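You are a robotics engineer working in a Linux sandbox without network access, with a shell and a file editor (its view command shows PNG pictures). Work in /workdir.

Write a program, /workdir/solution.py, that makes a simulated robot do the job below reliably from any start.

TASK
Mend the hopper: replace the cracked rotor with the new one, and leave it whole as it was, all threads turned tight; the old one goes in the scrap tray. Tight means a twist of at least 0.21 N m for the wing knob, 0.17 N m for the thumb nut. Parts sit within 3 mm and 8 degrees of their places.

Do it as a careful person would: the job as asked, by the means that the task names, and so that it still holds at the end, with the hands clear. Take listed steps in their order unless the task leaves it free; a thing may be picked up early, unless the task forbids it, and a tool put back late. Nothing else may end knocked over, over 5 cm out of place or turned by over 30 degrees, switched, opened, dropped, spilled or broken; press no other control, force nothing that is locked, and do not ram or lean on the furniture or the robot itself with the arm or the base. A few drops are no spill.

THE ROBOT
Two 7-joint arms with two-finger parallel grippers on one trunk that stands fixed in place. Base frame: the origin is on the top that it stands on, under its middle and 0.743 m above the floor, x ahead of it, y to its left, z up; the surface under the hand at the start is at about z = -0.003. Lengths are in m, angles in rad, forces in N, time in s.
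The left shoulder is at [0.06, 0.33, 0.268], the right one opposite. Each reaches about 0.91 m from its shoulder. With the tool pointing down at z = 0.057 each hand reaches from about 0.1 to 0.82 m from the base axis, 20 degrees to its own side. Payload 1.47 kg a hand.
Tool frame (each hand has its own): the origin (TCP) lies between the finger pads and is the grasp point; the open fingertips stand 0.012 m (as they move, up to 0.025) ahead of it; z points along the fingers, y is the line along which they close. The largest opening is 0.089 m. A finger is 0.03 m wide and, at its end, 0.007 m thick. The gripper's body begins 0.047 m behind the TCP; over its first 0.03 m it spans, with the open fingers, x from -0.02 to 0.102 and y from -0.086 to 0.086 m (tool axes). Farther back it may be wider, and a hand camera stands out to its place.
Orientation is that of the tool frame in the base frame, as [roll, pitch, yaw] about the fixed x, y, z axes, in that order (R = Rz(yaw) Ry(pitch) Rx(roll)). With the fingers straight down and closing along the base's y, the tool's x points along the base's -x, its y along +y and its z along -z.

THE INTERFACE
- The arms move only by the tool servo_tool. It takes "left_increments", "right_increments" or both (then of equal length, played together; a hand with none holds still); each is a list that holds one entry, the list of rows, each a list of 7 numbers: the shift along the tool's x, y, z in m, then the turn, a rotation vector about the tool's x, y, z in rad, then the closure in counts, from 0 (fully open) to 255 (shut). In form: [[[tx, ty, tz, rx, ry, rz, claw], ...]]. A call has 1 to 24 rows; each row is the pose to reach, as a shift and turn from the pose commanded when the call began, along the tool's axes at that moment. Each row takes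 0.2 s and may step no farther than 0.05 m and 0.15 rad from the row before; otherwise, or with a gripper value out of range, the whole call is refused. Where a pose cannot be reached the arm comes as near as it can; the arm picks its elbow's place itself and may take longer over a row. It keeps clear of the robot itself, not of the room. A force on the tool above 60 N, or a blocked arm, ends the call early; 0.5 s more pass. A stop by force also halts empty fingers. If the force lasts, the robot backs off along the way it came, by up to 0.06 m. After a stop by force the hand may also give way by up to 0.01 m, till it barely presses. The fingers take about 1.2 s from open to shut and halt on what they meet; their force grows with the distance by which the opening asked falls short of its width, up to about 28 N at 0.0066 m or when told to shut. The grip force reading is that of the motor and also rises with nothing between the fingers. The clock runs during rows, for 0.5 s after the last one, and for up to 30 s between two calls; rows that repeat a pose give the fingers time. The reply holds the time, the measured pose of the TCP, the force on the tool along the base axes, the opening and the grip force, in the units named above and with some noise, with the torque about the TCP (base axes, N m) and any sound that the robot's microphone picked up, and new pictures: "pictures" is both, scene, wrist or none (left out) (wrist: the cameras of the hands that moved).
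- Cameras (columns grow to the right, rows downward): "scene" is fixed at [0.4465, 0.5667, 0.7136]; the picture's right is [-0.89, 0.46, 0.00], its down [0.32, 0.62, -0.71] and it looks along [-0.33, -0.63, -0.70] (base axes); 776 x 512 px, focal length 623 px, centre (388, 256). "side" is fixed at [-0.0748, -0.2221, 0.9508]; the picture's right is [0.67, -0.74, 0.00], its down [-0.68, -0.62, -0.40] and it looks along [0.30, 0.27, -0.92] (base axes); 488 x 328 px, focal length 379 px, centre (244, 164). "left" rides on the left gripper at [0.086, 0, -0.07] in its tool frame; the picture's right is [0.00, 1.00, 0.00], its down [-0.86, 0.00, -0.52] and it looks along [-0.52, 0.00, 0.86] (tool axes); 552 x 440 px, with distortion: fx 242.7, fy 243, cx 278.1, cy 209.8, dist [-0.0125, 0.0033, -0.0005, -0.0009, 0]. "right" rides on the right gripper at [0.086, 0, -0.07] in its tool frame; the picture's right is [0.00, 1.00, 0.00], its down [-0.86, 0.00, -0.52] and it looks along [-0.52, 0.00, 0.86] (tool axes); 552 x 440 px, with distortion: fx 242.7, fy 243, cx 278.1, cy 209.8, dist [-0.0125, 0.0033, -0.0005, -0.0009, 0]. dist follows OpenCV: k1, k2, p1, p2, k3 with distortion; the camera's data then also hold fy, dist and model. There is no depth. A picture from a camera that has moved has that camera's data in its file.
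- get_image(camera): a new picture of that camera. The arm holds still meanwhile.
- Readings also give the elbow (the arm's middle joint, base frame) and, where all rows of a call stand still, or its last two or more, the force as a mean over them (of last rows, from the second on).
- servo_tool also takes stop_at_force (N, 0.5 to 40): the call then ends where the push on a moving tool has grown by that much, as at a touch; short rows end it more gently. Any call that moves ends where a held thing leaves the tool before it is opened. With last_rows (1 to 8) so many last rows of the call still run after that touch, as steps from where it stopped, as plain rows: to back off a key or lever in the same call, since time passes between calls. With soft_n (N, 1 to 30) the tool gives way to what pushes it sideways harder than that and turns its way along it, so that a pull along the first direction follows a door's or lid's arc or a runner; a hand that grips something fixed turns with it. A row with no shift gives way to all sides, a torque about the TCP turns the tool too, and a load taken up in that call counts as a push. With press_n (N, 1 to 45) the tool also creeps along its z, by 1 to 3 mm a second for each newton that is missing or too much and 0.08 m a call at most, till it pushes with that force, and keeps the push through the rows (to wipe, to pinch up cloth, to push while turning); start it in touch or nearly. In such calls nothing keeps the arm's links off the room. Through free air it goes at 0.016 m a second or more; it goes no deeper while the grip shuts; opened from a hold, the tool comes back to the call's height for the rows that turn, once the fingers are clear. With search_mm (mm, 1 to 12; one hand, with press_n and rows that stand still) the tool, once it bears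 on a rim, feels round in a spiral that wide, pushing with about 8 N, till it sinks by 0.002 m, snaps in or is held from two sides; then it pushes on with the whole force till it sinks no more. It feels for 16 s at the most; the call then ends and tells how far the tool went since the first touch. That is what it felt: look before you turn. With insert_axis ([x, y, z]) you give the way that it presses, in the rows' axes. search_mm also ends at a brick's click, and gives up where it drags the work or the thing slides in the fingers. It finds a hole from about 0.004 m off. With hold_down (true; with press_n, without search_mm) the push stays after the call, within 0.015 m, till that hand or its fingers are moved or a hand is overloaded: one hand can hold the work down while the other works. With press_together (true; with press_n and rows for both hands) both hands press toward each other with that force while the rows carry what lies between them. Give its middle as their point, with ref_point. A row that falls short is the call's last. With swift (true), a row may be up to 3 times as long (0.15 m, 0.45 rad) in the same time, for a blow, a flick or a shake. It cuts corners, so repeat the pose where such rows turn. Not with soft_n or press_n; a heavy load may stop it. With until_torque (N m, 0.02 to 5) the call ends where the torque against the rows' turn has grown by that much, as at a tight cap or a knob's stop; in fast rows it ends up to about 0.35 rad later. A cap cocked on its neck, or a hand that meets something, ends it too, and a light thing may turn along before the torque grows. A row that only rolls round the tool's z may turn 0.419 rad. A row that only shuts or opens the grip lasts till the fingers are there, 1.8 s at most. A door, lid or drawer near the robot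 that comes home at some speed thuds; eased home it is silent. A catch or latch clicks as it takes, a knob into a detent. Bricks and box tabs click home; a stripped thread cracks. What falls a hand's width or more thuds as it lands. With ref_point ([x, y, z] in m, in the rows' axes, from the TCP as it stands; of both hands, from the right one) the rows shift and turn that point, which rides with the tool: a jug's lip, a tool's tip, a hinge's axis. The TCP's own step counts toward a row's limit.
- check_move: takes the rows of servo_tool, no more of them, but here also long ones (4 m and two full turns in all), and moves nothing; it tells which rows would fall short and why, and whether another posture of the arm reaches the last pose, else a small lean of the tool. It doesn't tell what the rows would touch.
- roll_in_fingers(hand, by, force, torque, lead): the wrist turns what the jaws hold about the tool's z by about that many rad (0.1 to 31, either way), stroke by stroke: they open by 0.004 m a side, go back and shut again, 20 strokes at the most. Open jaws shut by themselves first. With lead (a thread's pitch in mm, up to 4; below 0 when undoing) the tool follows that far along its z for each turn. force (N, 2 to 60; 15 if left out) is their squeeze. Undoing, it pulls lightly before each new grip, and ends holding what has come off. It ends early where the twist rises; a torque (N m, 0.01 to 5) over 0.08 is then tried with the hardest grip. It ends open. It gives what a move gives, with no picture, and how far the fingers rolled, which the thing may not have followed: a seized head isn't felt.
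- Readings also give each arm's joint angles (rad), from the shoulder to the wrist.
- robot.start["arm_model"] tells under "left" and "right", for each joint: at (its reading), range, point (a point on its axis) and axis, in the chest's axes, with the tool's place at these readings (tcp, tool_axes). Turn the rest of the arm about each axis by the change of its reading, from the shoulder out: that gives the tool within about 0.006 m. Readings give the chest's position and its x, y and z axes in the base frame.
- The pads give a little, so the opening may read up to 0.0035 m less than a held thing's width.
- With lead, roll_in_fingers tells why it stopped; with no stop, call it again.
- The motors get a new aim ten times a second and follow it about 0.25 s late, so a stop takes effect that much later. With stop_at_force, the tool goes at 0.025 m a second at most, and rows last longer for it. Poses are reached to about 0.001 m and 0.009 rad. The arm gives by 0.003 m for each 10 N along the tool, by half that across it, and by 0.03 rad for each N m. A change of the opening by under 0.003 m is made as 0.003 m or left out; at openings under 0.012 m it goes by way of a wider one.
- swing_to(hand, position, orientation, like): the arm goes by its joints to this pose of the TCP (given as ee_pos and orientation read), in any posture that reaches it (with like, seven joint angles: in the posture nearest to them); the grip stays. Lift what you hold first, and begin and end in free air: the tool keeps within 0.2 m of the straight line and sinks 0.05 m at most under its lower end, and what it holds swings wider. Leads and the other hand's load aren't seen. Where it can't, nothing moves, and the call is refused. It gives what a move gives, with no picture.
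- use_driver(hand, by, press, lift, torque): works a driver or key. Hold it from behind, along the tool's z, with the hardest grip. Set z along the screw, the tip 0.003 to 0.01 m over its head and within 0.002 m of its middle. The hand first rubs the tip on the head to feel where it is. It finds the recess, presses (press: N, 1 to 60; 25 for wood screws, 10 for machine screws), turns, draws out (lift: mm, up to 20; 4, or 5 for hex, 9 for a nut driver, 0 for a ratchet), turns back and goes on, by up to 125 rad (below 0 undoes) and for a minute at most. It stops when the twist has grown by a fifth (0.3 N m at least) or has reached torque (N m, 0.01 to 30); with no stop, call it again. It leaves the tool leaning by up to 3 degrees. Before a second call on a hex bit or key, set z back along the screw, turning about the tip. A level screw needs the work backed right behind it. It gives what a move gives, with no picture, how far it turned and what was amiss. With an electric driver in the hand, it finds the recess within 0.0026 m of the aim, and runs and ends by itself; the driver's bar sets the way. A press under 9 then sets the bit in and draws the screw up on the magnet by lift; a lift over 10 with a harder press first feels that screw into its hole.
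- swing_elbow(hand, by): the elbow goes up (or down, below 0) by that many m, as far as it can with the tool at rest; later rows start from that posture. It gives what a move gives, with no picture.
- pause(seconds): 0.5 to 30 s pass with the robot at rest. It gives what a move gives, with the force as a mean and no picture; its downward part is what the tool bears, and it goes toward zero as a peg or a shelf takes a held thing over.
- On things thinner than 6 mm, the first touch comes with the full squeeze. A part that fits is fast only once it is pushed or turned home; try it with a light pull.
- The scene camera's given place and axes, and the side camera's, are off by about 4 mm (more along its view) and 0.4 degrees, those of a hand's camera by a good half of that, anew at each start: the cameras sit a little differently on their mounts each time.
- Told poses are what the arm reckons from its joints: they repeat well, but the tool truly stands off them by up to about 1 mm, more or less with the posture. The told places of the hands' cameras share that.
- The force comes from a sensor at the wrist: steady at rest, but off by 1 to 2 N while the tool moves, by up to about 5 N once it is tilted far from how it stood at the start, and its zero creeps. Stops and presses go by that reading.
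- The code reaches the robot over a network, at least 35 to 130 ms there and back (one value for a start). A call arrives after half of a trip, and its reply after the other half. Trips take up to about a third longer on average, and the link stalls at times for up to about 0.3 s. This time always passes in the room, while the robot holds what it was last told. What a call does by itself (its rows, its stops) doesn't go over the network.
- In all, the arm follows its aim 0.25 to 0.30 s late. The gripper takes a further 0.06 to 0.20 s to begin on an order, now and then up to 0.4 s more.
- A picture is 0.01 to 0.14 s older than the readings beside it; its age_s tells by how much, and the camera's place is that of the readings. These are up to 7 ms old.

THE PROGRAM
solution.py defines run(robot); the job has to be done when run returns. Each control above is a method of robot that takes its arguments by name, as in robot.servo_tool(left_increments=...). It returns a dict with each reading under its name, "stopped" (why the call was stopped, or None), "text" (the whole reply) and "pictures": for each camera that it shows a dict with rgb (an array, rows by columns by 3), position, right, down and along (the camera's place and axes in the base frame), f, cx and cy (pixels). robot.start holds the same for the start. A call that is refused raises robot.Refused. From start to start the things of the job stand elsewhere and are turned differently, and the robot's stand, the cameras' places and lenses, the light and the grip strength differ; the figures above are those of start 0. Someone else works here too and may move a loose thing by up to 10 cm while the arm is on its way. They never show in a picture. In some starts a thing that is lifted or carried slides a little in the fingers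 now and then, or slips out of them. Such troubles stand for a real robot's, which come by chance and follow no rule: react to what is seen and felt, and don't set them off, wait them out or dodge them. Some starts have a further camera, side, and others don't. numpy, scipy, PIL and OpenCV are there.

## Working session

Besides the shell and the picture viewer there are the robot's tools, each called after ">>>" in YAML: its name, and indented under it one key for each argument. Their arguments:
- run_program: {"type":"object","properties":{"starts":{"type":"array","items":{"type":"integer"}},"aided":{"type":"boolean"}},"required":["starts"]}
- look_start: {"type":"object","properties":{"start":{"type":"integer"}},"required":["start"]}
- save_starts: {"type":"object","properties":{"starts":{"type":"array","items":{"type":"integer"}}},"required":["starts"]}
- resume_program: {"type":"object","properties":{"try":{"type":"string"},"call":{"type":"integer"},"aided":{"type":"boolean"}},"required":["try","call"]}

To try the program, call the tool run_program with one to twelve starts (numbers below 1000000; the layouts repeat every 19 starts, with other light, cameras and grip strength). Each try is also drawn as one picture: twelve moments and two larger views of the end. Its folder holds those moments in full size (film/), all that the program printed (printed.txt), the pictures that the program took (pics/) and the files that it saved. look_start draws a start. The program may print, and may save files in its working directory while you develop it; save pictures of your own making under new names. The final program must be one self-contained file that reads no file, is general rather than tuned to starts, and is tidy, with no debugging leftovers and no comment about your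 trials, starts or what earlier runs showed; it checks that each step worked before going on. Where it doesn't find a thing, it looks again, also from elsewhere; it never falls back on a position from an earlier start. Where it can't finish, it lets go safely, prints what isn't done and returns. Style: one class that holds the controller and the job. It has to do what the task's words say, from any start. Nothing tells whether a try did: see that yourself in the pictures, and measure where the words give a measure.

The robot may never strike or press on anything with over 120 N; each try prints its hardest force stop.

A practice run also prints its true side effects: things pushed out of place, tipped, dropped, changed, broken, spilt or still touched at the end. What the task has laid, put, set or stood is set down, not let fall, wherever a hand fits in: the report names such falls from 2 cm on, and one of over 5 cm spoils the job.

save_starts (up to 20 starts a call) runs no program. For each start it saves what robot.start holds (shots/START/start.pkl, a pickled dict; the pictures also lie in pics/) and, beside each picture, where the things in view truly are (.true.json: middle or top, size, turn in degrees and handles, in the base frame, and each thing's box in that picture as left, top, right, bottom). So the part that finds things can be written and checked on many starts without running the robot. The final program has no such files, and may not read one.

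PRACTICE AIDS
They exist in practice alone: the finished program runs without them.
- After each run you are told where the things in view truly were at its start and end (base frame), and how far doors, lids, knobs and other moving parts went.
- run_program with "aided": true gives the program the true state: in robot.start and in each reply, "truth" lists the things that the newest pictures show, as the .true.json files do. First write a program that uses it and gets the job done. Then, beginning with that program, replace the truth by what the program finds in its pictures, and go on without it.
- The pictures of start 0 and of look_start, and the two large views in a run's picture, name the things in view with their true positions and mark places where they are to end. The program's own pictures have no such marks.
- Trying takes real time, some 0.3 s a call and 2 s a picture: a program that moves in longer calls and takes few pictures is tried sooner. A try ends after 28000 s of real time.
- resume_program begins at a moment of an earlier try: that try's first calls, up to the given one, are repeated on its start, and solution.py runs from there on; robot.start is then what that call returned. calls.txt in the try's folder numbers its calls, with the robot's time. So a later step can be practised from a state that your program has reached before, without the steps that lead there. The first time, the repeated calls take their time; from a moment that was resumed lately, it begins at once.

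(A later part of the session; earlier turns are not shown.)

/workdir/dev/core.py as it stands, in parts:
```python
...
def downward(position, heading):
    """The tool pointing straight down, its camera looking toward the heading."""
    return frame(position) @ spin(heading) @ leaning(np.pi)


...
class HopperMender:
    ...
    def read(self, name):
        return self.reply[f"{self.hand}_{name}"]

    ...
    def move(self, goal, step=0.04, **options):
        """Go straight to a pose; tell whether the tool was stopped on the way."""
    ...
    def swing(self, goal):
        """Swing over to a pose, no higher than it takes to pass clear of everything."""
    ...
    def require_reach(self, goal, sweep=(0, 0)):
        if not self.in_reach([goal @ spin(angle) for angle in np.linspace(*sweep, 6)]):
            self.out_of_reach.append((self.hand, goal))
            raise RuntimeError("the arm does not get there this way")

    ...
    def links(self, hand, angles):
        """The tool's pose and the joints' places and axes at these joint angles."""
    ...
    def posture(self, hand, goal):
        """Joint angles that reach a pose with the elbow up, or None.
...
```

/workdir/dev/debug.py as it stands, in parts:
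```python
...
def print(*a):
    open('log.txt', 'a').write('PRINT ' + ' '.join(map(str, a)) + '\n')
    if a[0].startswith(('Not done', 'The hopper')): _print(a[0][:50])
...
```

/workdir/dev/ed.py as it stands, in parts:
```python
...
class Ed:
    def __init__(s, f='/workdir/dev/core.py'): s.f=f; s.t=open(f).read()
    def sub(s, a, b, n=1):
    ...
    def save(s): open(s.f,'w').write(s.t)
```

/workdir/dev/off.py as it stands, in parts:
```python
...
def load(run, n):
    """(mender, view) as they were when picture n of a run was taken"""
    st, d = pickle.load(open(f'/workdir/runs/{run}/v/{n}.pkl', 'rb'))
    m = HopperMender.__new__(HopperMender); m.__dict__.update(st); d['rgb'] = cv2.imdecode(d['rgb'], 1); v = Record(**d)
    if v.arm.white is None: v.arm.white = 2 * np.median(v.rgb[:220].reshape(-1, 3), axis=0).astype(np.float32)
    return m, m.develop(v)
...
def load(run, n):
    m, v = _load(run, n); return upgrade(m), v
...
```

View /workdir/runs/051_start212/film.png

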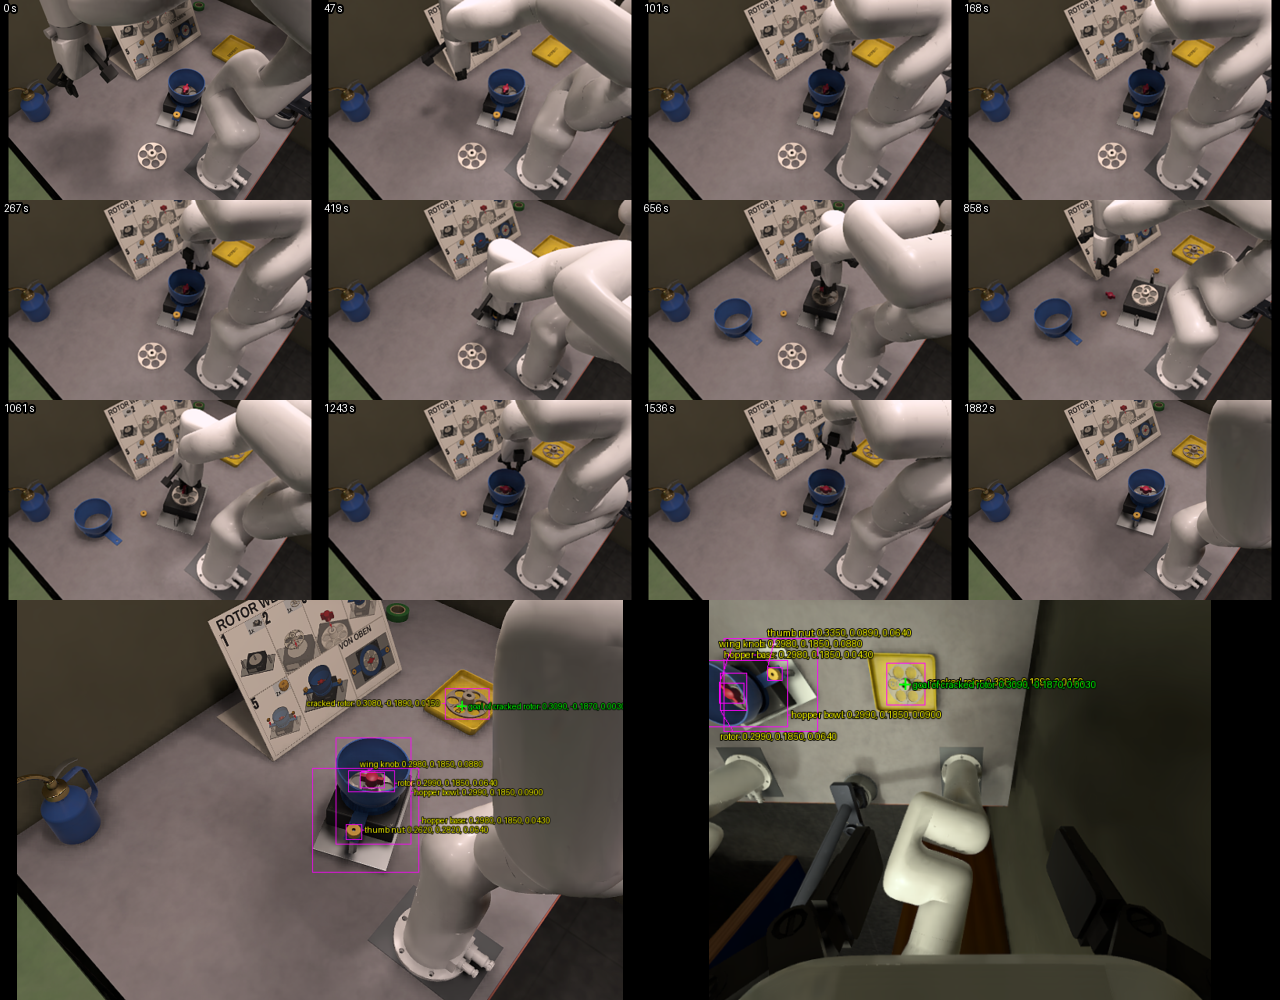

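```bash
cd /workdir && sed -n '297,315p;353,381p;458,503p;786,882p' dev/core.py
```

```text
    def attempt(self, text, step, *arguments):
        for _ in range(8):
            try:
                step(*arguments)
                return True
            except (RuntimeError, self.robot.Refused) as trouble:
                print(f"Trying to {text}: {trouble}")
                self.let_go()
        return False

    def let_go(self):
        """Back away with an empty hand, setting down whatever it still holds."""
        for action in (self.withdraw, self.put_on_table, self.lower_here, self.withdraw):
            try:
                if self.held or action == self.withdraw:
                    action()
            except (RuntimeError, self.robot.Refused) as trouble:
                print(f"Letting go: {trouble}")

    def install(self, part):
        self.recover(part)
        if part.seated:
            origin = self.reach_for(part, self.choose_grasp(part, way=1))
        else:
            self.fetch(part)
            origin = self.insert(part)
        if part.thread:
            self.screw_home(part, origin)
        self.release(part)
        self.track_down(part)
        if not part.seated or self.proud(part) > 0.0025:
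            raise RuntimeError("it is not home")

    def fetch(self, part):
        """Take a part so that it can go on its seat, if need be by way of a better place."""
        prospects = {}
        for hand, (number, grip) in product(HANDS, enumerate(part.grips)):
            tools = [self.seat(part) @ self.grip_frame(part, grip, turn)
                     for turn in part.seat_turns]
            prospects[hand, number] = max(self.rate(hand, tool, part, 1) for tool in tools)
        plan = self.choose_grasp(part, prospects=prospects)
        if plan.score < min(0.005, max(prospects.values()) - 0.01):
            self.take(part, self.choose_grasp(part))
            self.put_on_table(also_for=max(prospects, key=prospects.get)[0])
            self.recover(part)
            plan = self.choose_grasp(part, prospects=prospects)
        self.take(part, plan)

    def put_on_table(self, also_for=None):
        pose = self.free_spot(self.held, self.grip, {self.hand, also_for or self.hand})
        self.travel(raised(pose @ self.grip, 0.05))
        self.see_held(self.snap())
        self.set_down(pose)

    def set_down(self, pose):
        part = self.held
        pose = swivelled(pose, heading_of(self.tool()) - heading_of(pose @ self.grip))
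        if self.touch_down(pose @ self.grip, 0.012) > 0.006:
            self.out_of_reach.append((self.hand, pose @ self.grip))
            raise RuntimeError(f"something is in the way of the {part.name}")
        part.pose = pose
        self.release(part)

    def touch_down(self, goal, margin):
        """Lower the tool till it bears on something; give how far over the goal it ends."""
        if not self.move(raised(goal, margin), stop_at_force=4):
            self.move(raised(goal, -margin), step=0.002, stop_at_force=2)
        return self.tool()[2, 3] - goal[2, 3]

    def release(self, part):
        """Let go of a part, and see whether it stays as it was put."""
        self.held = None
        self.set_gap(self.opening)
        self.move(raised(self.tool(), 0.08), step=0.02)
        view = self.snap()
        if part.astray or not self.locate(part, view) or part.seated and not self.shows(part, view):
            part.seated, part.astray = False, True

    def withdraw(self):
        """Rise straight up or, where the robot itself is in the way, somewhat to one side."""
        if not self.held:
            self.set_gap(max(self.read("finger_gap"), self.opening))
        start = self.tool()
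        for number in range(16):
            goal = spiral(number, 0.03) @ at_least(start, self.table + 0.19)
            if self.in_reach(between(start, goal, np.linspace(0.2, 1, 5))):
                self.move(goal, step=0.02, stop_at_force=15)
                return
        raise RuntimeError("the arm finds no way up")

    def lower_here(self):
        self.move(raised(self.tool(), self.table - self.tool()[2, 3]), stop_at_force=3)
        self.lose(self.held, f"there was no better place for the {self.held.name}")

    def travel(self, goal):
        """Go over to a pose; if the robot finds no way there, go upright and wide of its mast."""
        try:
            if goal[2, 3] >= PARK[1] or not self.glide(goal):
                self.swing(goal)
        except self.robot.Refused:
            self.out_of_reach.append((self.hand, goal))
            start, end = (at_least(pose, self.table + 0.25) for pose in (self.tool(), goal))
            first, last = (downward((max(0.23, pose[0, 3]), *pose[1:3, 3]), heading_of(pose))
                           for pose in (start, end))
            self.move(start)
            self.move(first, step=0.02)
            self.swing(last)
            self.move(end, step=0.02)
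            self.move(goal, step=0.02)
            self.out_of_reach.pop()

    def glide(self, goal):
        """Go straight over to a near pose, as low as is clear; tell whether there is such a way."""
        start = self.tool()
        ends = [self.posture(self.hand, pose) for pose in (start, goal)]
        if any(angles is None for angles in ends) or angle_between(start, goal) > 2.8:
            return False
        lagging, tucked = abs(ends[0][2] - self.read("joint angles")[2]), ends[0][2] + ends[1][2]
        if lagging > 0.7 or apart(start, goal) > (0.04 if tucked else 0.3):
            return False  # the elbow keeps to its planned place only in a swing
        wanted = np.minimum(*(self.gaps(self.hand, angles) for angles in ends)).clip(max=0.022)
        for height in max(start[2, 3], goal[2, 3]) + np.arange(0, 0.2, 0.015):
            first, last = (at_least(pose, height) for pose in (start, goal))
            poses = between(first, last, np.linspace(0, 1, 16))
            path = [self.posture(self.hand, pose) for pose in poses]
            if any(angles is None for angles in path) or abs(np.diff(path, axis=0)).max() > 0.4:
                return False
            if all((self.gaps(self.hand, angles) > wanted - 0.002).all() for angles in path):
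                if not self.in_reach([first, last, goal]):
                    return False
                for pose in (first, last, goal):
                    if norm(pose - self.tool()) > 0.01 and self.move(pose, step=0.02):
                        raise RuntimeError("the arm was stopped on its way")
                return True
        return False

    def swing(self, goal):
        """Swing over to a pose, no higher than it takes to pass clear of everything."""
        start, first, best = self.tool(), self.read("joint angles"), None
        for height in self.table + np.arange(0.15, 0.5, 0.025):
            risen, end = at_least(start, height), at_least(goal, height)
            angles, last = self.posture(self.hand, risen), self.posture(self.hand, end)
            if angles is not None:
                start, first = risen, angles
            if last is None:
                continue
            gaps = [self.gaps(self.hand, angles) for angles in np.linspace(first, last, 30)]
            lack = np.maximum(0.025 - np.min(gaps, axis=(0, 1)), 0)
            risk = 5 * lack[:-3].sum() + lack[-3:].sum()
            if best is None or risk < best.risk - 0.001:
                best = Record(risk=risk, start=start, end=end, like=last)
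            if not risk:
                break
        if best is None:
            raise RuntimeError("the place is out of reach")
        if best.start[2, 3] > self.tool()[2, 3] + 0.003:
            self.move(best.start, step=0.03)
        self.note(self.robot.swing_to(
            hand=self.hand, position=best.end[:3, 3].tolist(), like=best.like.tolist(),
            orientation=Rotation.from_matrix(goal[:3, :3]).as_euler("xyz").tolist()))
        if self.reply["stopped"]:
            raise RuntimeError("the arm was stopped on its way")
        if best.end[2, 3] > goal[2, 3] + 0.003:
            self.move(goal, step=0.02)

    def park(self):
        tool, side = self.tool(), self.arms[self.hand].points[0, 1]
        if self.base.seated and tool[1, 3] / side < -0.5:  # come out from under the other hand
            self.glide(downward(raised(self.base.pose, 0.21)[:3, 3], heading_of(tool)))
        self.travel(downward((PARK[0], side, PARK[1]), np.pi))

    def use(self, hand):
        if hand != self.hand:
            self.park()
            self.hand = hand
        if not self.arms[hand].calibrated:
            self.calibrate(self.look_round(self.round_hopper()))

    def in_reach(self, poses):
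        """Ask the robot whether the tool gets through these poses."""
        rows = rows_for([inv(self.tool()) @ pose for pose in poses], self.read("finger_gap"))
        reply = self.robot.check_move(**{f"{self.hand}_increments": [rows]})
        return "fall short" not in reply["text"]

    def require_reach(self, goal, sweep=(0, 0)):
        if not self.in_reach([goal @ spin(angle) for angle in np.linspace(*sweep, 6)]):
            self.out_of_reach.append((self.hand, goal))
            raise RuntimeError("the arm does not get there this way")

    # ---- Planning ----
```

```bash
cd /workdir && awk '$2>790 && $2<900' runs/051_start212/calls.txt | cut -c1-120 | tr '\n' ';' | cut -c1-4000; echo; ls runs/051_start212/pics | head -5; ls runs/051_start212/pics | wc -l
```

```text
364 790.7 s servo_tool;365 791.9 s pause;366 792.0 s get_image;367 792.9 s servo_tool;368 794.0 s servo_tool;369 794.9 s servo_tool;370 795.8 s servo_tool;371 797.2 s servo_tool;372 799.9 s servo_tool;373 800.8 s servo_tool;374 803.5 s swing_to;375 804.6 s pause;376 804.8 s get_image;377 810.1 s servo_tool;378 812.4 s servo_tool;379 813.7 s servo_tool;380 815.4 s servo_tool;381 816.5 s pause;382 816.6 s get_image;383 817.8 s pause;384 817.9 s get_image;385 819.2 s servo_tool;386 820.3 s servo_tool;387 823.1 s swing_to;388 824.4 s servo_tool;389 825.5 s pause;390 825.6 s get_image;391 825.8 s check_move;392 827.9 s servo_tool;393 829.9 s servo_tool;394 831.0 s pause;395 831.1 s get_image;396 832.6 s servo_tool;397 835.3 s servo_tool;398 835.5 s check_move;399 836.9 s servo_tool;400 840.4 s servo_tool;401 841.5 s pause;402 841.6 s get_image;403 842.4 s check_move;404 843.8 s servo_tool;405 845.2 s servo_tool;406 848.6 s servo_tool;407 849.8 s servo_tool;408 851.3 s servo_tool;409 852.5 s pause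;410 852.7 s get_image;411 854.0 s servo_tool;412 854.2 s check_move;413 858.5 s servo_tool;414 859.9 s servo_tool;415 861.0 s pause;416 861.2 s get_image;417 861.3 s check_move;418 863.4 s servo_tool;419 865.5 s servo_tool;420 866.6 s pause;421 866.7 s get_image;422 867.6 s servo_tool;423 869.1 s servo_tool;424 871.0 s servo_tool;425 873.4 s servo_tool;426 874.9 s servo_tool;427 875.8 s servo_tool;428 876.0 s check_move;429 876.9 s servo_tool;430 878.0 s servo_tool;431 878.9 s servo_tool;432 889.0 s servo_tool;433 891.2 s servo_tool;434 891.4 s check_move;435 898.5 s servo_tool;

000_left.json
000_left.png
000_right.json
000_right.png
000_scene.json
120
```

```bash
cd /workdir && cat runs/051_start212/pics/000_left.json | tr -d ' \n' | cut -c1-600; echo; ls runs/051_start212/pics/*.png | xargs -n1 basename | tr '\n' ' '; echo; sed -n '382,457p;742,785p' dev/core.py; awk '$1>=300 && $1<365' runs/051_start212/calls.txt | tr '\n' ';' | cut -c1-2500; echo; awk '$1>=435 && $1<480' runs/051_start212/calls.txt | tr '\n' ';' | cut -c1-2500
```

```text
{"position":[0.3026,0.4845,0.3971],"right":[0.0013,1.0,0.0006],"down":[0.8551,-0.0014,0.5185],"along":[0.5185,-0.0001,-0.8551],"f":242.7,"cx":278.1,"cy":209.8,"fy":243.0,"dist":[-0.0125,0.0033,-0.0005,-0.0009,0],"model":"radial","age_s":0.049}

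000_left.png 000_right.png 000_scene.png 000_side.png 009_left.png 012_left.png 018_left.png 022_left.png 028_left.png 033_left.png 039_left.png 055_left.png 061_left.png 159_left.png 166_left.png 172_left.png 180_left.png 190_left.png 281_left.png 287_left.png 295_left.png 300_left.png 307_left.png 313_left.png 320_left.png 325_left.png 398_left.png 404_left.png 410_left.png 415_left.png 425_left.png 432_left.png 434_left.png 440_left.png 445_left.png 452_left.png 460_left.png 467_left.png 472_left.png 497_left.png 502_left.png 508_left.png 513_left.png 518_left.png 530_left.png 608_left.png 612_left.png 617_left.png 624_left.png 632_left.png 639_left.png 644_left.png 651_left.png 806_left.png 814_left.png 819_left.png 829_left.png 945_left.png 950_left.png 952_left.png 
    def recover(self, part, can_wait=False):
        """If a part has gone astray, find it and stand it upright, if need be in stages."""
        for _ in range(6):
            if not self.track_down(part, needed=not can_wait) or not part.astray:
                return
            plan = self.choose_pinch(part) if part.lumps else self.choose_grasp(part)
            if plan.score < -0.01 and can_wait and self.bowl.seated:
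                return
            self.take(part, plan)
            self.put_on_table()
        raise RuntimeError(f"the {part.name} does not stay upright")

    def lose(self, part, reason):
        """Give up the belief of how a part lies, and with it the step."""
        self.held, part.seated, part.astray = None, False, True
        raise RuntimeError(reason)

    # ---- Taking and setting down ----

    def reach_for(self, part, plan):
        """Bring the open fingers round a part, checking on the way that it is still there."""
        if plan.score < -0.07:
            raise RuntimeError(f"neither hand gets at the {part.name}")
        self.use(plan.hand)
        self.opening, expected = plan.opening, part.pose
        self.set_gap(plan.opening)
        self.travel(backed(part.pose @ plan.grip, 0.07))
        if not self.locate(part, self.snap()) and not part.astray:
            self.find(part)
        if apart(part.pose, expected) > 0.012 or angle_between(part.pose, expected) > 0.3:
            raise RuntimeError(f"the {part.name} has moved")
        if self.arms[self.hand].gap != plan.opening:
            self.set_gap(plan.opening)
            self.travel(backed(part.pose @ plan.grip, 0.07))
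        self.require_reach(part.pose @ plan.grip, plan.sweep)
        goal, expected = part.pose @ plan.grip, part.pose
        if self.move(backed(goal, 0.035), stop_at_force=5) or self.move(goal, stop_at_force=4):
            if norm((self.tool() - goal)[:3, 3]) > 0.003:
                if part.astray:
                    self.out_of_reach.append((self.hand, goal))
                self.lose(part, f"the fingers met something over the {part.name}")
            plan.grip = inv(part.pose) @ raised(self.tool(), 0.001)
        if not self.blinded(goal):
            self.locate(part, self.snap())
        if apart(part.pose, expected) > 0.005:
            raise RuntimeError(f"the {part.name} is not between the fingers")
        self.settle(part.pose @ plan.grip)
        return self.tool()

    def take(self, part, plan):
        origin = self.reach_for(part, plan)
        if part.seated and part.thread:
            self.unscrew(part, origin)
            grip = self.grip_frame(part, part.grips[0])
        else:
            grip = inv(part.pose) @ origin
        self.set_gap(0)
        self.require_grip(part)
        start, seated = self.tool(), part.seated
        self.held, self.grip, part.seated = part, grip, False
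        if part.thread:
            part.thread.engaged, part.thread.twists = 0, []
        if part is self.bowl and not seated and apart(part.pose, self.base.pose) < 0.04:
            inward = (self.base.pose - part.pose)[:2, 3]  # its lip may lie under the knob's wings
            self.move(frame((*0.6 * inward, 0.006)) @ start, stop_at_force=4)
        lift = part.lead_in * self.scale + 0.028
        clear = at_least(backed(self.tool(), 0 if seated else lift), start[2, 3] + lift)
        for _ in range(3):
            if not self.move(clear, stop_at_force=7):
                return
            if self.tool()[2, 3] < start[2, 3] + 0.005:
                break
        self.move(start, stop_at_force=15)
        self.held, part.seated = None, seated
        raise RuntimeError(f"the {part.name} does not come away")

    def note(self, reply):
        """Take in new readings and keep track of what the hand holds."""
        self.reply = reply
        part = self.held
        if part:
            part.pose = self.tool() @ inv(self.grip)
            if self.read("finger_gap") < 0.4 * part.width * self.scale:
                part.pose = raised(part.pose, min(0, self.table + 0.055 - part.pose[2, 3]))
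                self.lose(part, f"the {part.name} slipped out of the fingers")

    def play(self, poses, gaps=None, **options):
        """Run through poses given in the tool's frame; tell whether the call ended early."""
        arm = self.arms[self.hand]
        gaps = np.atleast_1d(arm.gap if gaps is None else gaps)
        arm.gap = gaps[-1]
        options[f"{self.hand}_increments"] = [rows_for(poses, gaps)]
        self.note(self.robot.servo_tool(**options))
        return bool(self.reply["stopped"])

    def set_gap(self, gap):
        self.play([frame()], gaps=gap)

    def move(self, goal, step=0.04, **options):
        """Go straight to a pose; tell whether the tool was stopped on the way."""
        for _ in range(4):
            way = inv(self.tool()) @ goal
            count = 1 + int(max(norm(way[:3, 3]) / step, norm(turn_of(way)) / 0.14))
            shares = np.arange(1, min(count, 24) + 1) / count
            if self.play(between(frame(), way, shares), **options):
                return True
            if count <= 24:
                break
        if norm((self.tool() - goal)[:3, 3]) > max(0.008, step):
            self.out_of_reach.append((self.hand, goal))
            raise RuntimeError("the arm fell short")
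        return False

    def settle(self, goal):
        for _ in range(4):
            way = inv(self.tool()) @ goal
            if norm(way[:2, 3]) < 0.0005 and abs(way[2, 3]) < 0.0012 and norm(turn_of(way)) < 0.012:
                break
            self.move(self.tool() @ frame(0.7 * way[:3, 3], 0.7 * turn_of(way)), step=0.003)

300 648.4 s servo_tool;301 649.2 s servo_tool;302 650.5 s servo_tool;303 655.8 s servo_tool;304 658.1 s servo_tool;305 663.0 s servo_tool;306 665.3 s servo_tool;307 670.2 s servo_tool;308 672.5 s servo_tool;309 678.1 s servo_tool;310 680.4 s servo_tool;311 685.5 s servo_tool;312 687.8 s servo_tool;313 692.5 s servo_tool;314 694.8 s servo_tool;315 699.7 s servo_tool;316 702.0 s servo_tool;317 706.9 s servo_tool;318 709.1 s servo_tool;319 714.4 s servo_tool;320 716.7 s servo_tool;321 722.0 s servo_tool;322 724.3 s servo_tool;323 728.9 s servo_tool;324 731.2 s servo_tool;325 736.6 s servo_tool;326 738.8 s servo_tool;327 739.7 s servo_tool;328 740.6 s servo_tool;329 741.4 s servo_tool;330 746.3 s servo_tool;331 748.6 s servo_tool;332 749.4 s servo_tool;333 750.3 s servo_tool;334 751.2 s servo_tool;335 756.0 s servo_tool;336 758.3 s servo_tool;337 759.2 s servo_tool;338 760.0 s servo_tool;339 760.9 s servo_tool;340 761.8 s servo_tool;341 762.6 s servo_tool;342 763.5 s servo_tool;343 764.9 s servo_tool;344 766.8 s servo_tool;345 767.1 s check_move;346 769.1 s servo_tool;347 770.6 s servo_tool;348 771.7 s pause;349 771.9 s get_image;350 774.1 s servo_tool;351 776.4 s servo_tool;352 777.6 s servo_tool;353 779.3 s servo_tool;354 780.4 s pause;355 780.6 s get_image;356 781.7 s servo_tool;357 781.8 s check_move;358 783.1 s servo_tool;359 785.1 s servo_tool;360 786.3 s pause;361 786.4 s get_image;362 786.5 s check_move;363 788.6 s servo_tool;364 790.7 s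 servo_tool;

435 898.5 s servo_tool;436 900.6 s servo_tool;437 901.9 s servo_tool;438 906.8 s swing_to;439 909.3 s servo_tool;440 910.4 s pause;441 910.5 s get_image;442 911.4 s servo_tool;443 911.6 s check_move;444 913.9 s servo_tool;445 915.1 s pause;446 915.2 s get_image;447 916.1 s servo_tool;448 918.6 s servo_tool;449 923.2 s swing_to;450 926.3 s servo_tool;451 927.4 s pause;452 927.5 s get_image;453 933.5 s servo_tool;454 933.7 s check_move;455 936.5 s servo_tool;456 937.6 s pause;457 937.8 s get_image;458 937.9 s check_move;459 940.0 s servo_tool;460 942.1 s servo_tool;461 943.2 s pause;462 943.4 s get_image;463 944.3 s servo_tool;464 945.1 s servo_tool;465 946.0 s servo_tool;466 946.9 s servo_tool;467 948.3 s servo_tool;468 950.2 s servo_tool;469 950.5 s check_move;470 952.2 s servo_tool;471 954.6 s servo_tool;472 955.8 s pause;473 955.9 s get_image;474 956.1 s check_move;475 957.6 s servo_tool;476 958.9 s servo_tool;477 959.8 s servo_tool;478 960.6 s servo_tool;479 961.5 s servo_tool;
```

```bash
cd /workdir && python3 - <<'E'
import json, numpy as np
from PIL import Image, ImageDraw
names=[440,445,452,460,467,472,497,502,508,513,518,530]
W=Image.new('RGB',(4*414,3*330))
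for i,n in enumerate(names):
    p=f'runs/051_start212/pics/{n:03d}_left'
    j=json.load(open(p+'.json'))
    r,d,a=map(np.array,(j['right'],j['down'],j['along']))
    x=-0.86*d-0.52*a; z=-0.52*d+0.86*a
    tcp=np.array(j['position'])-0.086*x+0.07*z
    print(n,tcp.round(3),'x',x.round(2),'z',z.round(2))
    im=Image.open(p+'.png').resize((414,330)); ImageDraw.Draw(im).text((4,4),str(n),fill=(255,255,0))
    W.paste(im,(i%4*414,i//4*330))
W.save('/tmp/m212.png')
E
```

```text
440 [0.249 0.445 0.1  ] x [ 0.02 -0.97  0.25] z [ 0.   -0.25 -0.97]
445 [0.249 0.428 0.033] x [ 0.03 -0.97  0.25] z [ 0.01 -0.25 -0.97]
452 [0.301 0.188 0.147] x [-0.61 -0.76  0.25] z [-0.15 -0.19 -0.97]
460 [0.303 0.188 0.166] x [-0.61 -0.76  0.25] z [-0.16 -0.2  -0.97]
467 [0.421 0.241 0.096] x [ 0.99  0.19 -0.  ] z [-0.    0.   -1.01]
472 [0.421 0.24  0.025] x [0.99 0.19 0.  ] z [ 0.    0.01 -1.  ]
497 [0.404 0.24  0.098] x [-0.99 -0.   -0.2 ] z [ 0.2  -0.   -0.99]
502 [0.414 0.224 0.098] x [-0.49 -0.85 -0.2 ] z [ 0.1   0.17 -0.99]
508 [0.425 0.257 0.098] x [-0.    0.99 -0.2 ] z [ 0.01 -0.2  -0.99]
513 [0.423 0.24  0.098] x [0.99 0.18 0.  ] z [ 0.   -0.   -1.01]
518 [0.423 0.24  0.026] x [0.99 0.18 0.  ] z [ 0.    0.   -1.01]
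530 [0.3   0.184 0.153] x [0.16 0.99 0.01] z [ 0.  0. -1.]
```

View /tmp/m212.png

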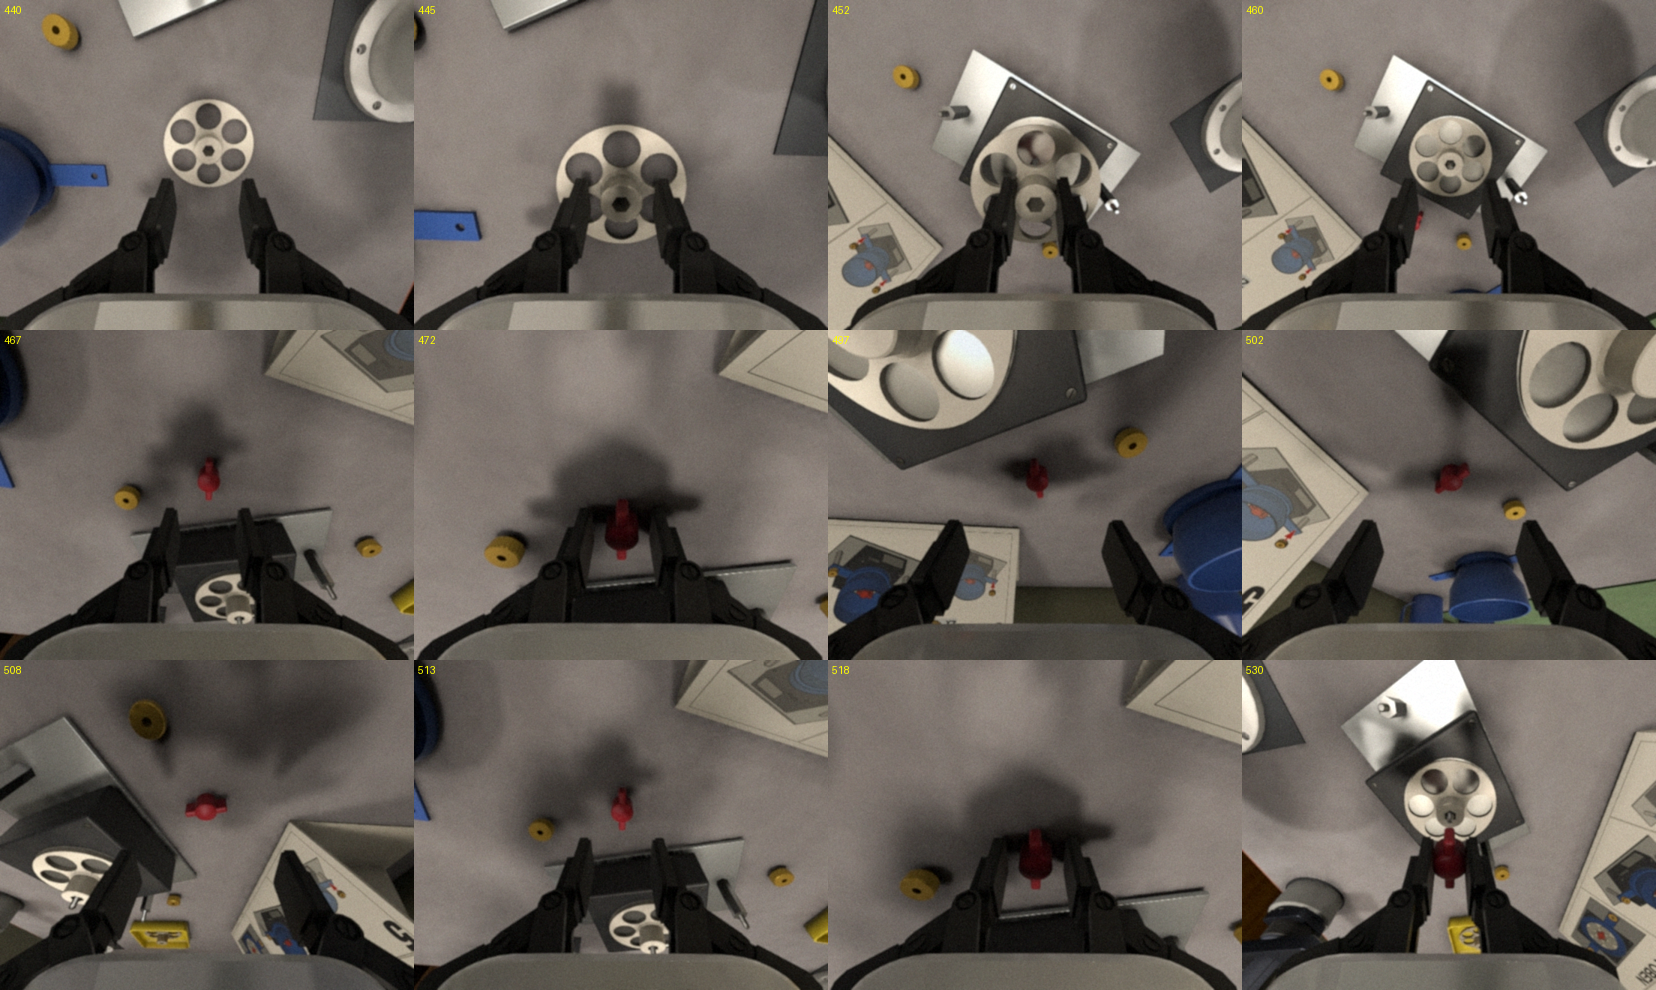

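```bash
cd /workdir && sed -n '520,549p;883,924p' dev/core.py && cat > solution.py <<'E'
import numpy as np
def run(robot):
    s = robot.start
    for k in ("left_ee_pos", "left_orientation", "left_joint angles", "left_finger_gap", "right_ee_pos", "right_joint angles"):
        print(k, s.get(k))
    r = robot.pause(seconds=0.5)
    print(r["text"][:900])
    q0 = np.array(r["left_joint angles"]); p0 = r["left_ee_pos"]; o0 = r["left_orientation"]
    for yaw in np.arange(-3.0, 3.2, 0.5):
        for wrap in (0,):
            try:
                r = robot.swing_to(hand="left", position=[0.3, 0.184, 0.25], orientation=[np.pi, 0, float(yaw)], like=q0.tolist())
                print(round(yaw, 2), "ok", np.round(r["left_joint angles"], 2))
                try:
                    robot.swing_to(hand="left", position=list(p0), orientation=list(o0), like=q0.tolist())
                except robot.Refused as e:
                    print("back refused", e)
            except robot.Refused as e:
                print(round(yaw, 2), "refused", e)
E
```

```text
    def insert(self, part):
        """Set the held part on its shaft or studs, and start its thread if it has one."""
        lead_in = part.lead_in * self.scale
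        for _ in range(3):
            if part.symmetry > 100:
                self.grip = spin(-heading_of(self.grip)) @ self.grip
            _, pose = self.best_turn(self.seat(part), part.seat_turns, self.grip, part, 1)
            back, ahead = self.sweep(self.hand, part, 1, pose @ self.grip)
            on_base, expected = inv(self.base.pose) @ pose @ spin(-back), self.base.pose
            self.travel(raised(expected @ on_base @ self.grip, lead_in + 0.04))
            view = self.snap()
            self.see_held(view)
            if part.astray:
                raise RuntimeError(f"the {part.name} has slid in the fingers")
            if not self.locate(self.base, view):
                self.find(self.base)
                continue
            if apart(self.base.pose, expected) > 0.012:
                continue
            goal = self.base.pose @ on_base @ self.grip
            self.require_reach(goal, (0, ahead - back))
            self.move(raised(goal, lead_in + 0.02), stop_at_force=4)
            if not self.move(raised(goal, lead_in + 0.003), stop_at_force=4):
                self.settle(raised(goal, lead_in + 0.003))
            if self.start_thread(part, goal, ahead - back) if part.thread else self.slide_on(goal):
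                self.held, part.pose, part.seated = None, self.seat(part), True
                return goal @ spin(-back)
            self.move(raised(self.tool(), lead_in + 0.03), step=0.01)
        raise RuntimeError(f"the {part.name} does not go on")

    def read_arm(self, hand):
        model = self.reply["arm_model"][hand]
        chest, tool = frame(self.reply["chest position"]), frame(model["tcp"])
        chest[:3, :3] = np.transpose(self.reply["chest axes"])
        tool[:3, :3] = np.transpose(model["tool_axes"])
        return Record(at=np.array(model["at"]), limits=np.array(model["range"]), tool=chest @ tool,
                      points=apply(chest, np.array(model["point"])),
                      axes=np.array(model["axis"]) @ chest[:3, :3].T,
                      gap=FULL_GAP, weights=[], mount=frame(), white=None, calibrated=False)

    def links(self, hand, angles):
        """The tool's pose and the joints' places and axes at these joint angles."""
        arm, motion, points, axes = self.arms[hand], frame(), [], []
        for point, axis, angle in zip(arm.points, arm.axes, angles - arm.at):
            points.append(apply(motion, point))
            axes.append(motion[:3, :3] @ axis)
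            motion = motion @ frame(point, angle * axis) @ frame(-point)
        return motion @ arm.tool, np.array(points), np.array(axes)

    def posture(self, hand, goal):
        """Joint angles that reach a pose with the elbow up, or None.

        The right elbow is tucked away from the wall, and a waiting left one from the right arm.
        """
        arm, free = self.arms[hand], [0, 1, 3, 4, 5, 6]
        x, y = goal[:2, 3] - arm.points[0, :2]
        bearing, tucked = np.arctan2(y, x), hand == "right" or goal[2, 3] > PARK[1] - 0.03
        tuck = tucked * np.interp(np.hypot(x, y), (0.3, 0.45), (TUCK, 0))
        angles = np.array([bearing - tuck, 0, tuck, 2.2, 0, 1, bearing - heading_of(goal) + np.pi])
        angles[::2] *= np.sign(arm.axes[0, 2])
        for _ in range(30):
            tool, points, axes = self.links(hand, angles)
            error = np.r_[goal[:3, 3] - tool[:3, 3], 0.3 * turn_of(goal @ inv(tool))]
            if norm(error) < 1e-4:
                angles[6] = (angles[6] + np.pi) % (2 * np.pi) - np.pi
                slack = np.minimum(angles - arm.limits[:, 0], arm.limits[:, 1] - angles)
                return angles if slack.min() > 0.03 else None
            jacobian = np.r_[np.cross(axes, tool[:3, 3] - points).T, 0.3 * axes.T][:, free]
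            change = jacobian.T @ np.linalg.solve(jacobian @ jacobian.T + 1e-4 * np.eye(6), error)
            angles[free] += change * min(1, 0.5 / abs(change).max())
        return None
```

>>> resume_program:
  try: "051_start212"
  call: 427

```text
start 212: the program ran to its end; ended at 914 s after 23 calls; force stops 0; side effects: hopper stirrer is still touched; picture: runs/052_start212/film.png
truly, at the start (base frame, m): hopper base middle [0.3, 0.184, 0.043], turned -69.0 degrees; rotor middle [0.249, 0.423, 0.011], turned 151.0 degrees; hopper bowl middle [0.3, 0.184, 0.09], turned -69.0 degrees; wing knob middle [0.3, 0.184, 0.088], turned -69.0 degrees; thumb nut middle [0.263, 0.28, 0.064], turned -69.0 degrees; thumb nut middle [0.337, 0.088, 0.064], turned -69.0 degrees; cracked rotor middle [0.3, 0.184, 0.064], turned -69.0 degrees; scrap tray top [0.309, -0.187, 0.003], turned -91.0 degrees; leaflet middle [0.596, 0.004, 0.129], turned -94.0 degrees; scrap tray middle [0.309, -0.187, 0.011], turned -91.0 degrees; oil can middle [0.671, 0.595, 0.097], turned -71.0 degrees
truly, at the end (base frame, m): hopper base middle [0.299, 0.184, 0.043], turned -69.0 degrees; rotor middle [0.3, 0.184, 0.064], turned 111.0 degrees; hopper bowl middle [0.48, 0.461, 0.037], turned 0.0 degrees; wing knob middle [0.423, 0.241, 0.233], turned 11.0 degrees; thumb nut middle [0.382, 0.322, 0.006], turned -94.0 degrees; thumb nut middle [0.362, 0.018, 0.006], turned 4.0 degrees; cracked rotor middle [0.308, -0.189, 0.015], turned 148.0 degrees; scrap tray top [0.309, -0.187, 0.003], turned -91.0 degrees; leaflet middle [0.596, 0.004, 0.129], turned -94.0 degrees
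left_ee_pos [0.4222, 0.24, 0.249]
left_orientation [3.14, 0.003, 0.173]
left_joint angles [-1.892, 0.546, 2.288, 2.3, -0.422, 1.251, 0.789]
left_finger_gap 0.0221
right_ee_pos [0.28, -0.3301, 0.5505]
right_joint angles [-0.449, -0.555, 0.199, 1.529, 0.124, 2.152, -0.211]
t: 876.6
left_ee_pos: [0.4221, 0.24, 0.249]
left_orientation: [3.14, 0.003, 0.173]
left_ft_force: [0.2, -1.0, -1.3]
left_mean force: [0.22, -1.03, -1.3]
left_torque: [0.16, 0.02, 0.03]
left_finger_gap: 0.0221
left_gripper_force: 28.5
left_joint angles: [-1.892, 0.548, 2.288, 2.3, -0.422, 1.251, 0.789]
left_elbow: [0.0587, 0.4591, 0.5359]
right_ee_pos: [0.28, -0.3301, 0.5505]
right_orientation: [3.14, -0.002, 0.0]
right_ft_force: [-0.4, -0.8, -0.4]
right_mean force: [-0.53, -0.67, -0.38]
right_torque: [0.13, -0.06, 0.0]
right_finger_gap: 0.0888
right_gripper_force: 0.0
right_joint angles: [-0.449, -0.555, 0.199, 1.529, 0.124, 2.152, -0.211]
right_elbow: [-0.0351, -0.2731, 0.5441]
chest position: [0.0, -0.0001, 0.2681]
chest axes: [[1.0, 0.0, 0.0], [0.0, 1.0, 0.0], [0.0, 0.0, 1.0]]
-3.0 ok [-1.16  1.38  2.3   2.47 -0.86  1.83 -1.51]
-2.5 ok [-0.86  1.68  2.36  2.43 -0.98  2.14 -0.8 ]
-2.0 ok [-0.96  1.57  2.33  2.44 -0.94  2.04 -0.37]
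-1.5 ok [-1.32  1.21  2.32  2.49 -0.76  1.68 -0.14]
-1.0 ok [-1.56  1.01  2.4   2.52 -0.61  1.5   0.18]
-0.5 ok [-1.74  0.89  2.51  2.54 -0.49  1.41  0.55]
0.0 ok [-1.85  0.84  2.58  2.55 -0.42  1.37  0.98]
0.5 ok [-1.96  0.79  2.65  2.55 -0.36  1.34  1.4 ]
1.0 ok [-2.07  0.76  2.73  2.56 -0.29  1.31  1.84]
1.5 refused it found no way there; nothing moved
2.0 refused it found no way there; nothing moved
2.5 refused it found no way there; nothing moved
3.0 refused it found no way there; nothing moved
```

```bash
cd /workdir && sed -n '259,296p' dev/core.py && tail -5 dev/core.py && cp dev/core.py solution.py && cat >> solution.py <<'E'


def run(robot):
    import pickle, glob
    cls = [v for v in globals().values() if isinstance(v, type) and hasattr(v, "mend")][0]
    if "arm_model" not in robot.start:
        print("no model", list(robot.start))
    job = cls(robot)
    q0 = np.array(job.read("joint angles"))
    print(job.arms["left"].limits.T.round(2))
    for heading in (1.41, -1.73, 0.17):
        goal = downward((0.3, 0.184, 0.253), heading)
        q1 = job.posture("left", goal)
        zs = [job.links("left", q)[0][2, 3] for q in np.linspace(q0, q1, 11)]
        print(heading, q1.round(2), np.round(zs, 3))
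    goal = downward((0.3, 0.184, 0.253), 1.41)
    q1 = job.posture("left", goal)
    def go(q):
        pose = job.links("left", q)[0]
        r = robot.swing_to(hand="left", position=pose[:3, 3].tolist(), like=q.tolist(),
                           orientation=Rotation.from_matrix(pose[:3, :3]).as_euler("xyz").tolist())
        print("ok", q.round(2), np.round(r["left_joint angles"], 2), r["left_ee_pos"], r["t"], r["stopped"])
    try:
        go(q1)
        return
    except robot.Refused as e:
        print("direct refused:", e)
    for q in np.linspace(q0, q1, 4)[1:]:
        try:
            go(q)
        except robot.Refused as e:
            print("stage refused:", e)
E
```

```text
    """Sees, plans and moves. A step that goes wrong raises RuntimeError and is tried anew."""

    def __init__(self, robot):
        self.robot, self.reply = robot, robot.start
        self.arms = {hand: self.read_arm(hand) for hand in HANDS}
        self.hand = "left"  # the one at work; the other waits out of the way
        self.held = None
        self.grip = None  # the tool in the frame of what it holds
        self.opening = 0.04  # the gap at which the fingers are free of the part at hand
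        self.scale = 0.001  # metres per nominal mm
        self.table = 0.0
        self.bare = np.zeros(MAP_CELLS, bool)
        self.room = self.tall_room = np.ones(MAP_CELLS)  # the distances to unknown things
        self.out_of_reach, self.surveys = [], 0
        self.base, self.bowl, self.knob = make_base(), make_bowl(), make_knob()
        self.nuts = [make_nut(1), make_nut(-1)]
        self.old, self.new = make_rotor("cracked rotor"), make_rotor("new rotor")
        self.tray = None
        self.things = [self.base, self.bowl, *self.nuts, self.knob, self.old, self.new]

    # ---- The job ----

    def mend(self):
        steps = [("look over the table", self.survey, None)]
        steps += [(f"take off the {part.name}", self.set_aside, part)
                  for part in (*self.nuts, self.bowl, self.knob)]
        steps += [("put the cracked rotor in the scrap tray", self.scrap, self.old)]
        steps += [(f"fit the {part.name}", self.install, part)
                  for part in (self.new, self.knob, self.bowl, *self.nuts)]
        steps += [("see that the cracked rotor is still in the tray", self.check_scrap, self.old)]
        for number, (text, step, part) in enumerate(steps):
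            if not self.attempt(text, step, *([part] if part else [])):
                print("Not done: " + "; ".join(text for text, _, _ in steps[number:]) + ".")
                break
        else:
            print("The hopper is mended.")
        self.attempt("move the hand clear", self.park)

            part.astray = bool(part.lumps) and self.choose_grasp(part).score < 0


def run(robot):
    HopperMender(robot).mend()
```

>>> resume_program:
  try: "051_start212"
  call: 427

```text
start 212: the program ran to its end; ended at 881 s after 4 calls; force stops 0; side effects: hopper stirrer is still touched; picture: runs/053_start212/film.png
truly, at the start (base frame, m): hopper base middle [0.3, 0.184, 0.043], turned -69.0 degrees; rotor middle [0.249, 0.423, 0.011], turned 151.0 degrees; hopper bowl middle [0.3, 0.184, 0.09], turned -69.0 degrees; wing knob middle [0.3, 0.184, 0.088], turned -69.0 degrees; thumb nut middle [0.263, 0.28, 0.064], turned -69.0 degrees; thumb nut middle [0.337, 0.088, 0.064], turned -69.0 degrees; cracked rotor middle [0.3, 0.184, 0.064], turned -69.0 degrees; scrap tray top [0.309, -0.187, 0.003], turned -91.0 degrees; leaflet middle [0.596, 0.004, 0.129], turned -94.0 degrees; scrap tray middle [0.309, -0.187, 0.011], turned -91.0 degrees; oil can middle [0.671, 0.595, 0.097], turned -71.0 degrees
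truly, at the end (base frame, m): hopper base middle [0.299, 0.184, 0.043], turned -69.0 degrees; rotor middle [0.3, 0.184, 0.064], turned 111.0 degrees; hopper bowl middle [0.48, 0.461, 0.037], turned 0.0 degrees; wing knob middle [0.3, 0.183, 0.236], turned -99.0 degrees; thumb nut middle [0.382, 0.322, 0.006], turned -94.0 degrees; thumb nut middle [0.362, 0.018, 0.006], turned 4.0 degrees; cracked rotor middle [0.308, -0.189, 0.015], turned 148.0 degrees; scrap tray top [0.309, -0.187, 0.003], turned -91.0 degrees; leaflet middle [0.596, 0.004, 0.129], turned -94.0 degrees; scrap tray middle [0.309, -0.187, 0.011], turned -91.0 degrees
[[-3.05 -2.02 -3.05 -0.05 -3.05 -1.66 -3.05]
 [ 3.05  2.06  3.05  3.16  3.05  3.11  3.05]]
1.41 [ 0.55 -0.69 -0.    2.56  0.    1.27 -1.19] [0.249 0.185 0.139 0.113 0.107 0.116 0.138 0.166 0.197 0.227 0.253]
-1.73 [ 0.55 -0.69 -0.    2.56  0.    1.27  1.96] [0.249 0.185 0.139 0.113 0.107 0.116 0.138 0.166 0.197 0.227 0.253]
0.17 [ 0.55 -0.69 -0.    2.56  0.    1.27 -2.43] [0.249 0.185 0.139 0.113 0.107 0.116 0.138 0.166 0.197 0.227 0.253]
direct refused: it found no way there; nothing moved
ok [-1.08  0.14  1.53  2.39 -0.28  1.26  0.13] [-1.07  0.12  1.51  2.39 -0.27  1.25  0.12] [0.344, 0.2357, 0.1086] 877.4 None
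ok [-0.27 -0.28  0.76  2.47 -0.14  1.26 -0.53] [-0.27 -0.28  0.77  2.48 -0.14  1.26 -0.53] [0.3341, 0.2457, 0.1558] 879.4 None
ok [ 0.55 -0.69 -0.    2.56  0.    1.27 -1.19] [ 0.55 -0.69  0.    2.56 -0.    1.27 -1.18] [0.2994, 0.1832, 0.2527] 881.4 None
```

```bash
cd /workdir && grep -l "in the way of the\|fell short" runs/04[4-9]*/printed.txt runs/05*/printed.txt | while read f; do echo "$f: $(grep -h 'in the way of the\|fell short' $f | head -3 | cut -c1-140 | tr '\n' '|')"; done; sed -n '324,352p' dev/core.py; cat dev/ed.py | head -40; cat dev/build.sh
python3 - <<'E'
p='/workdir/dev/core.py'
s=open(p).read()
old="""            self.move(first, step=0.02)
            self.swing(last)
            self.move(end, step=0.02)
"""
new="""            self.move(first, step=0.02)
            try:
                self.swing(last)
            except self.robot.Refused:
                self.require_reach(last)
                self.move(last, step=0.02)
            self.move(end, step=0.02)
"""
assert s.count(old)==1
open(p,'w').write(s.replace(old,new))
E
dev/build.sh; wc -l solution.py
```

```text
runs/050_start205/printed.txt: Trying to fit the new rotor: the arm fell short|
runs/050_start207/printed.txt: Trying to put the cracked rotor in the scrap tray: something is in the way of the cracked rotor|
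    def scrap(self, part):
        self.recover(part)
        self.take(part, self.choose_grasp(part))
        for _ in range(3):
            expected = self.tray.pose
            _, pose = self.best_turn(raised(self.tray.pose, 0.004), angles_round(12), self.grip)
            self.travel(raised(pose @ self.grip, 0.11))
            view = self.snap()
            self.see_held(view)
            if not self.locate(self.tray, view):
                self.find(self.tray)
            elif apart(self.tray.pose, expected) < 0.006:
                break
        self.set_down(pose)
        if not self.in_tray(part):
            raise RuntimeError("it does not lie in the tray")

    def in_tray(self, part):
        self.track_down(part)
        self.locate(self.tray, self.snap())
        return not part.astray and apart(part.pose, self.tray.pose) < 0.03

    def check_scrap(self, part):
        self.use("left")
        if not part.astray:
            self.find(part)
        if not self.in_tray(part):
            self.scrap(part)

import re
class Ed:
    def __init__(s, f='/workdir/dev/core.py'): s.f=f; s.t=open(f).read()
    def sub(s, a, b, n=1):
        assert s.t.count(a)>=1 and (n==0 or s.t.count(a)==n), (s.t.count(a), a); s.t=s.t.replace(a,b); return s
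    def method(s, name, text):
        """replace a whole method (text may hold several, or be empty)"""
        m=re.search(r'(    @staticmethod\n)?    def %s\(.*?(?=\n    def |\n    @|\n    # ----|\n\ndef )'%name, s.t, re.S); assert m, name
        s.t=s.t[:m.start()]+(text.strip('\n')+'\n' if text.strip() else '')+s.t[m.end()+(0 if text.strip() else 1):]; return s
    def func(s, name, text):
        m=re.search(r'^def %s\(.*?(?=\n\n(def |class |# ))'%name, s.t, re.S|re.M); assert m, name
        s.t=s.t[:m.start()]+text.strip('\n')+'\n'+s.t[m.end():]; return s
    def save(s): open(s.f,'w').write(s.t)
#!/bin/bash
cd /workdir; cat dev/core.py dev/debug.py $@ > solution.py; python -m py_compile solution.py; python -m pyflakes dev/core.py 2>/dev/null
1853 solution.py
```

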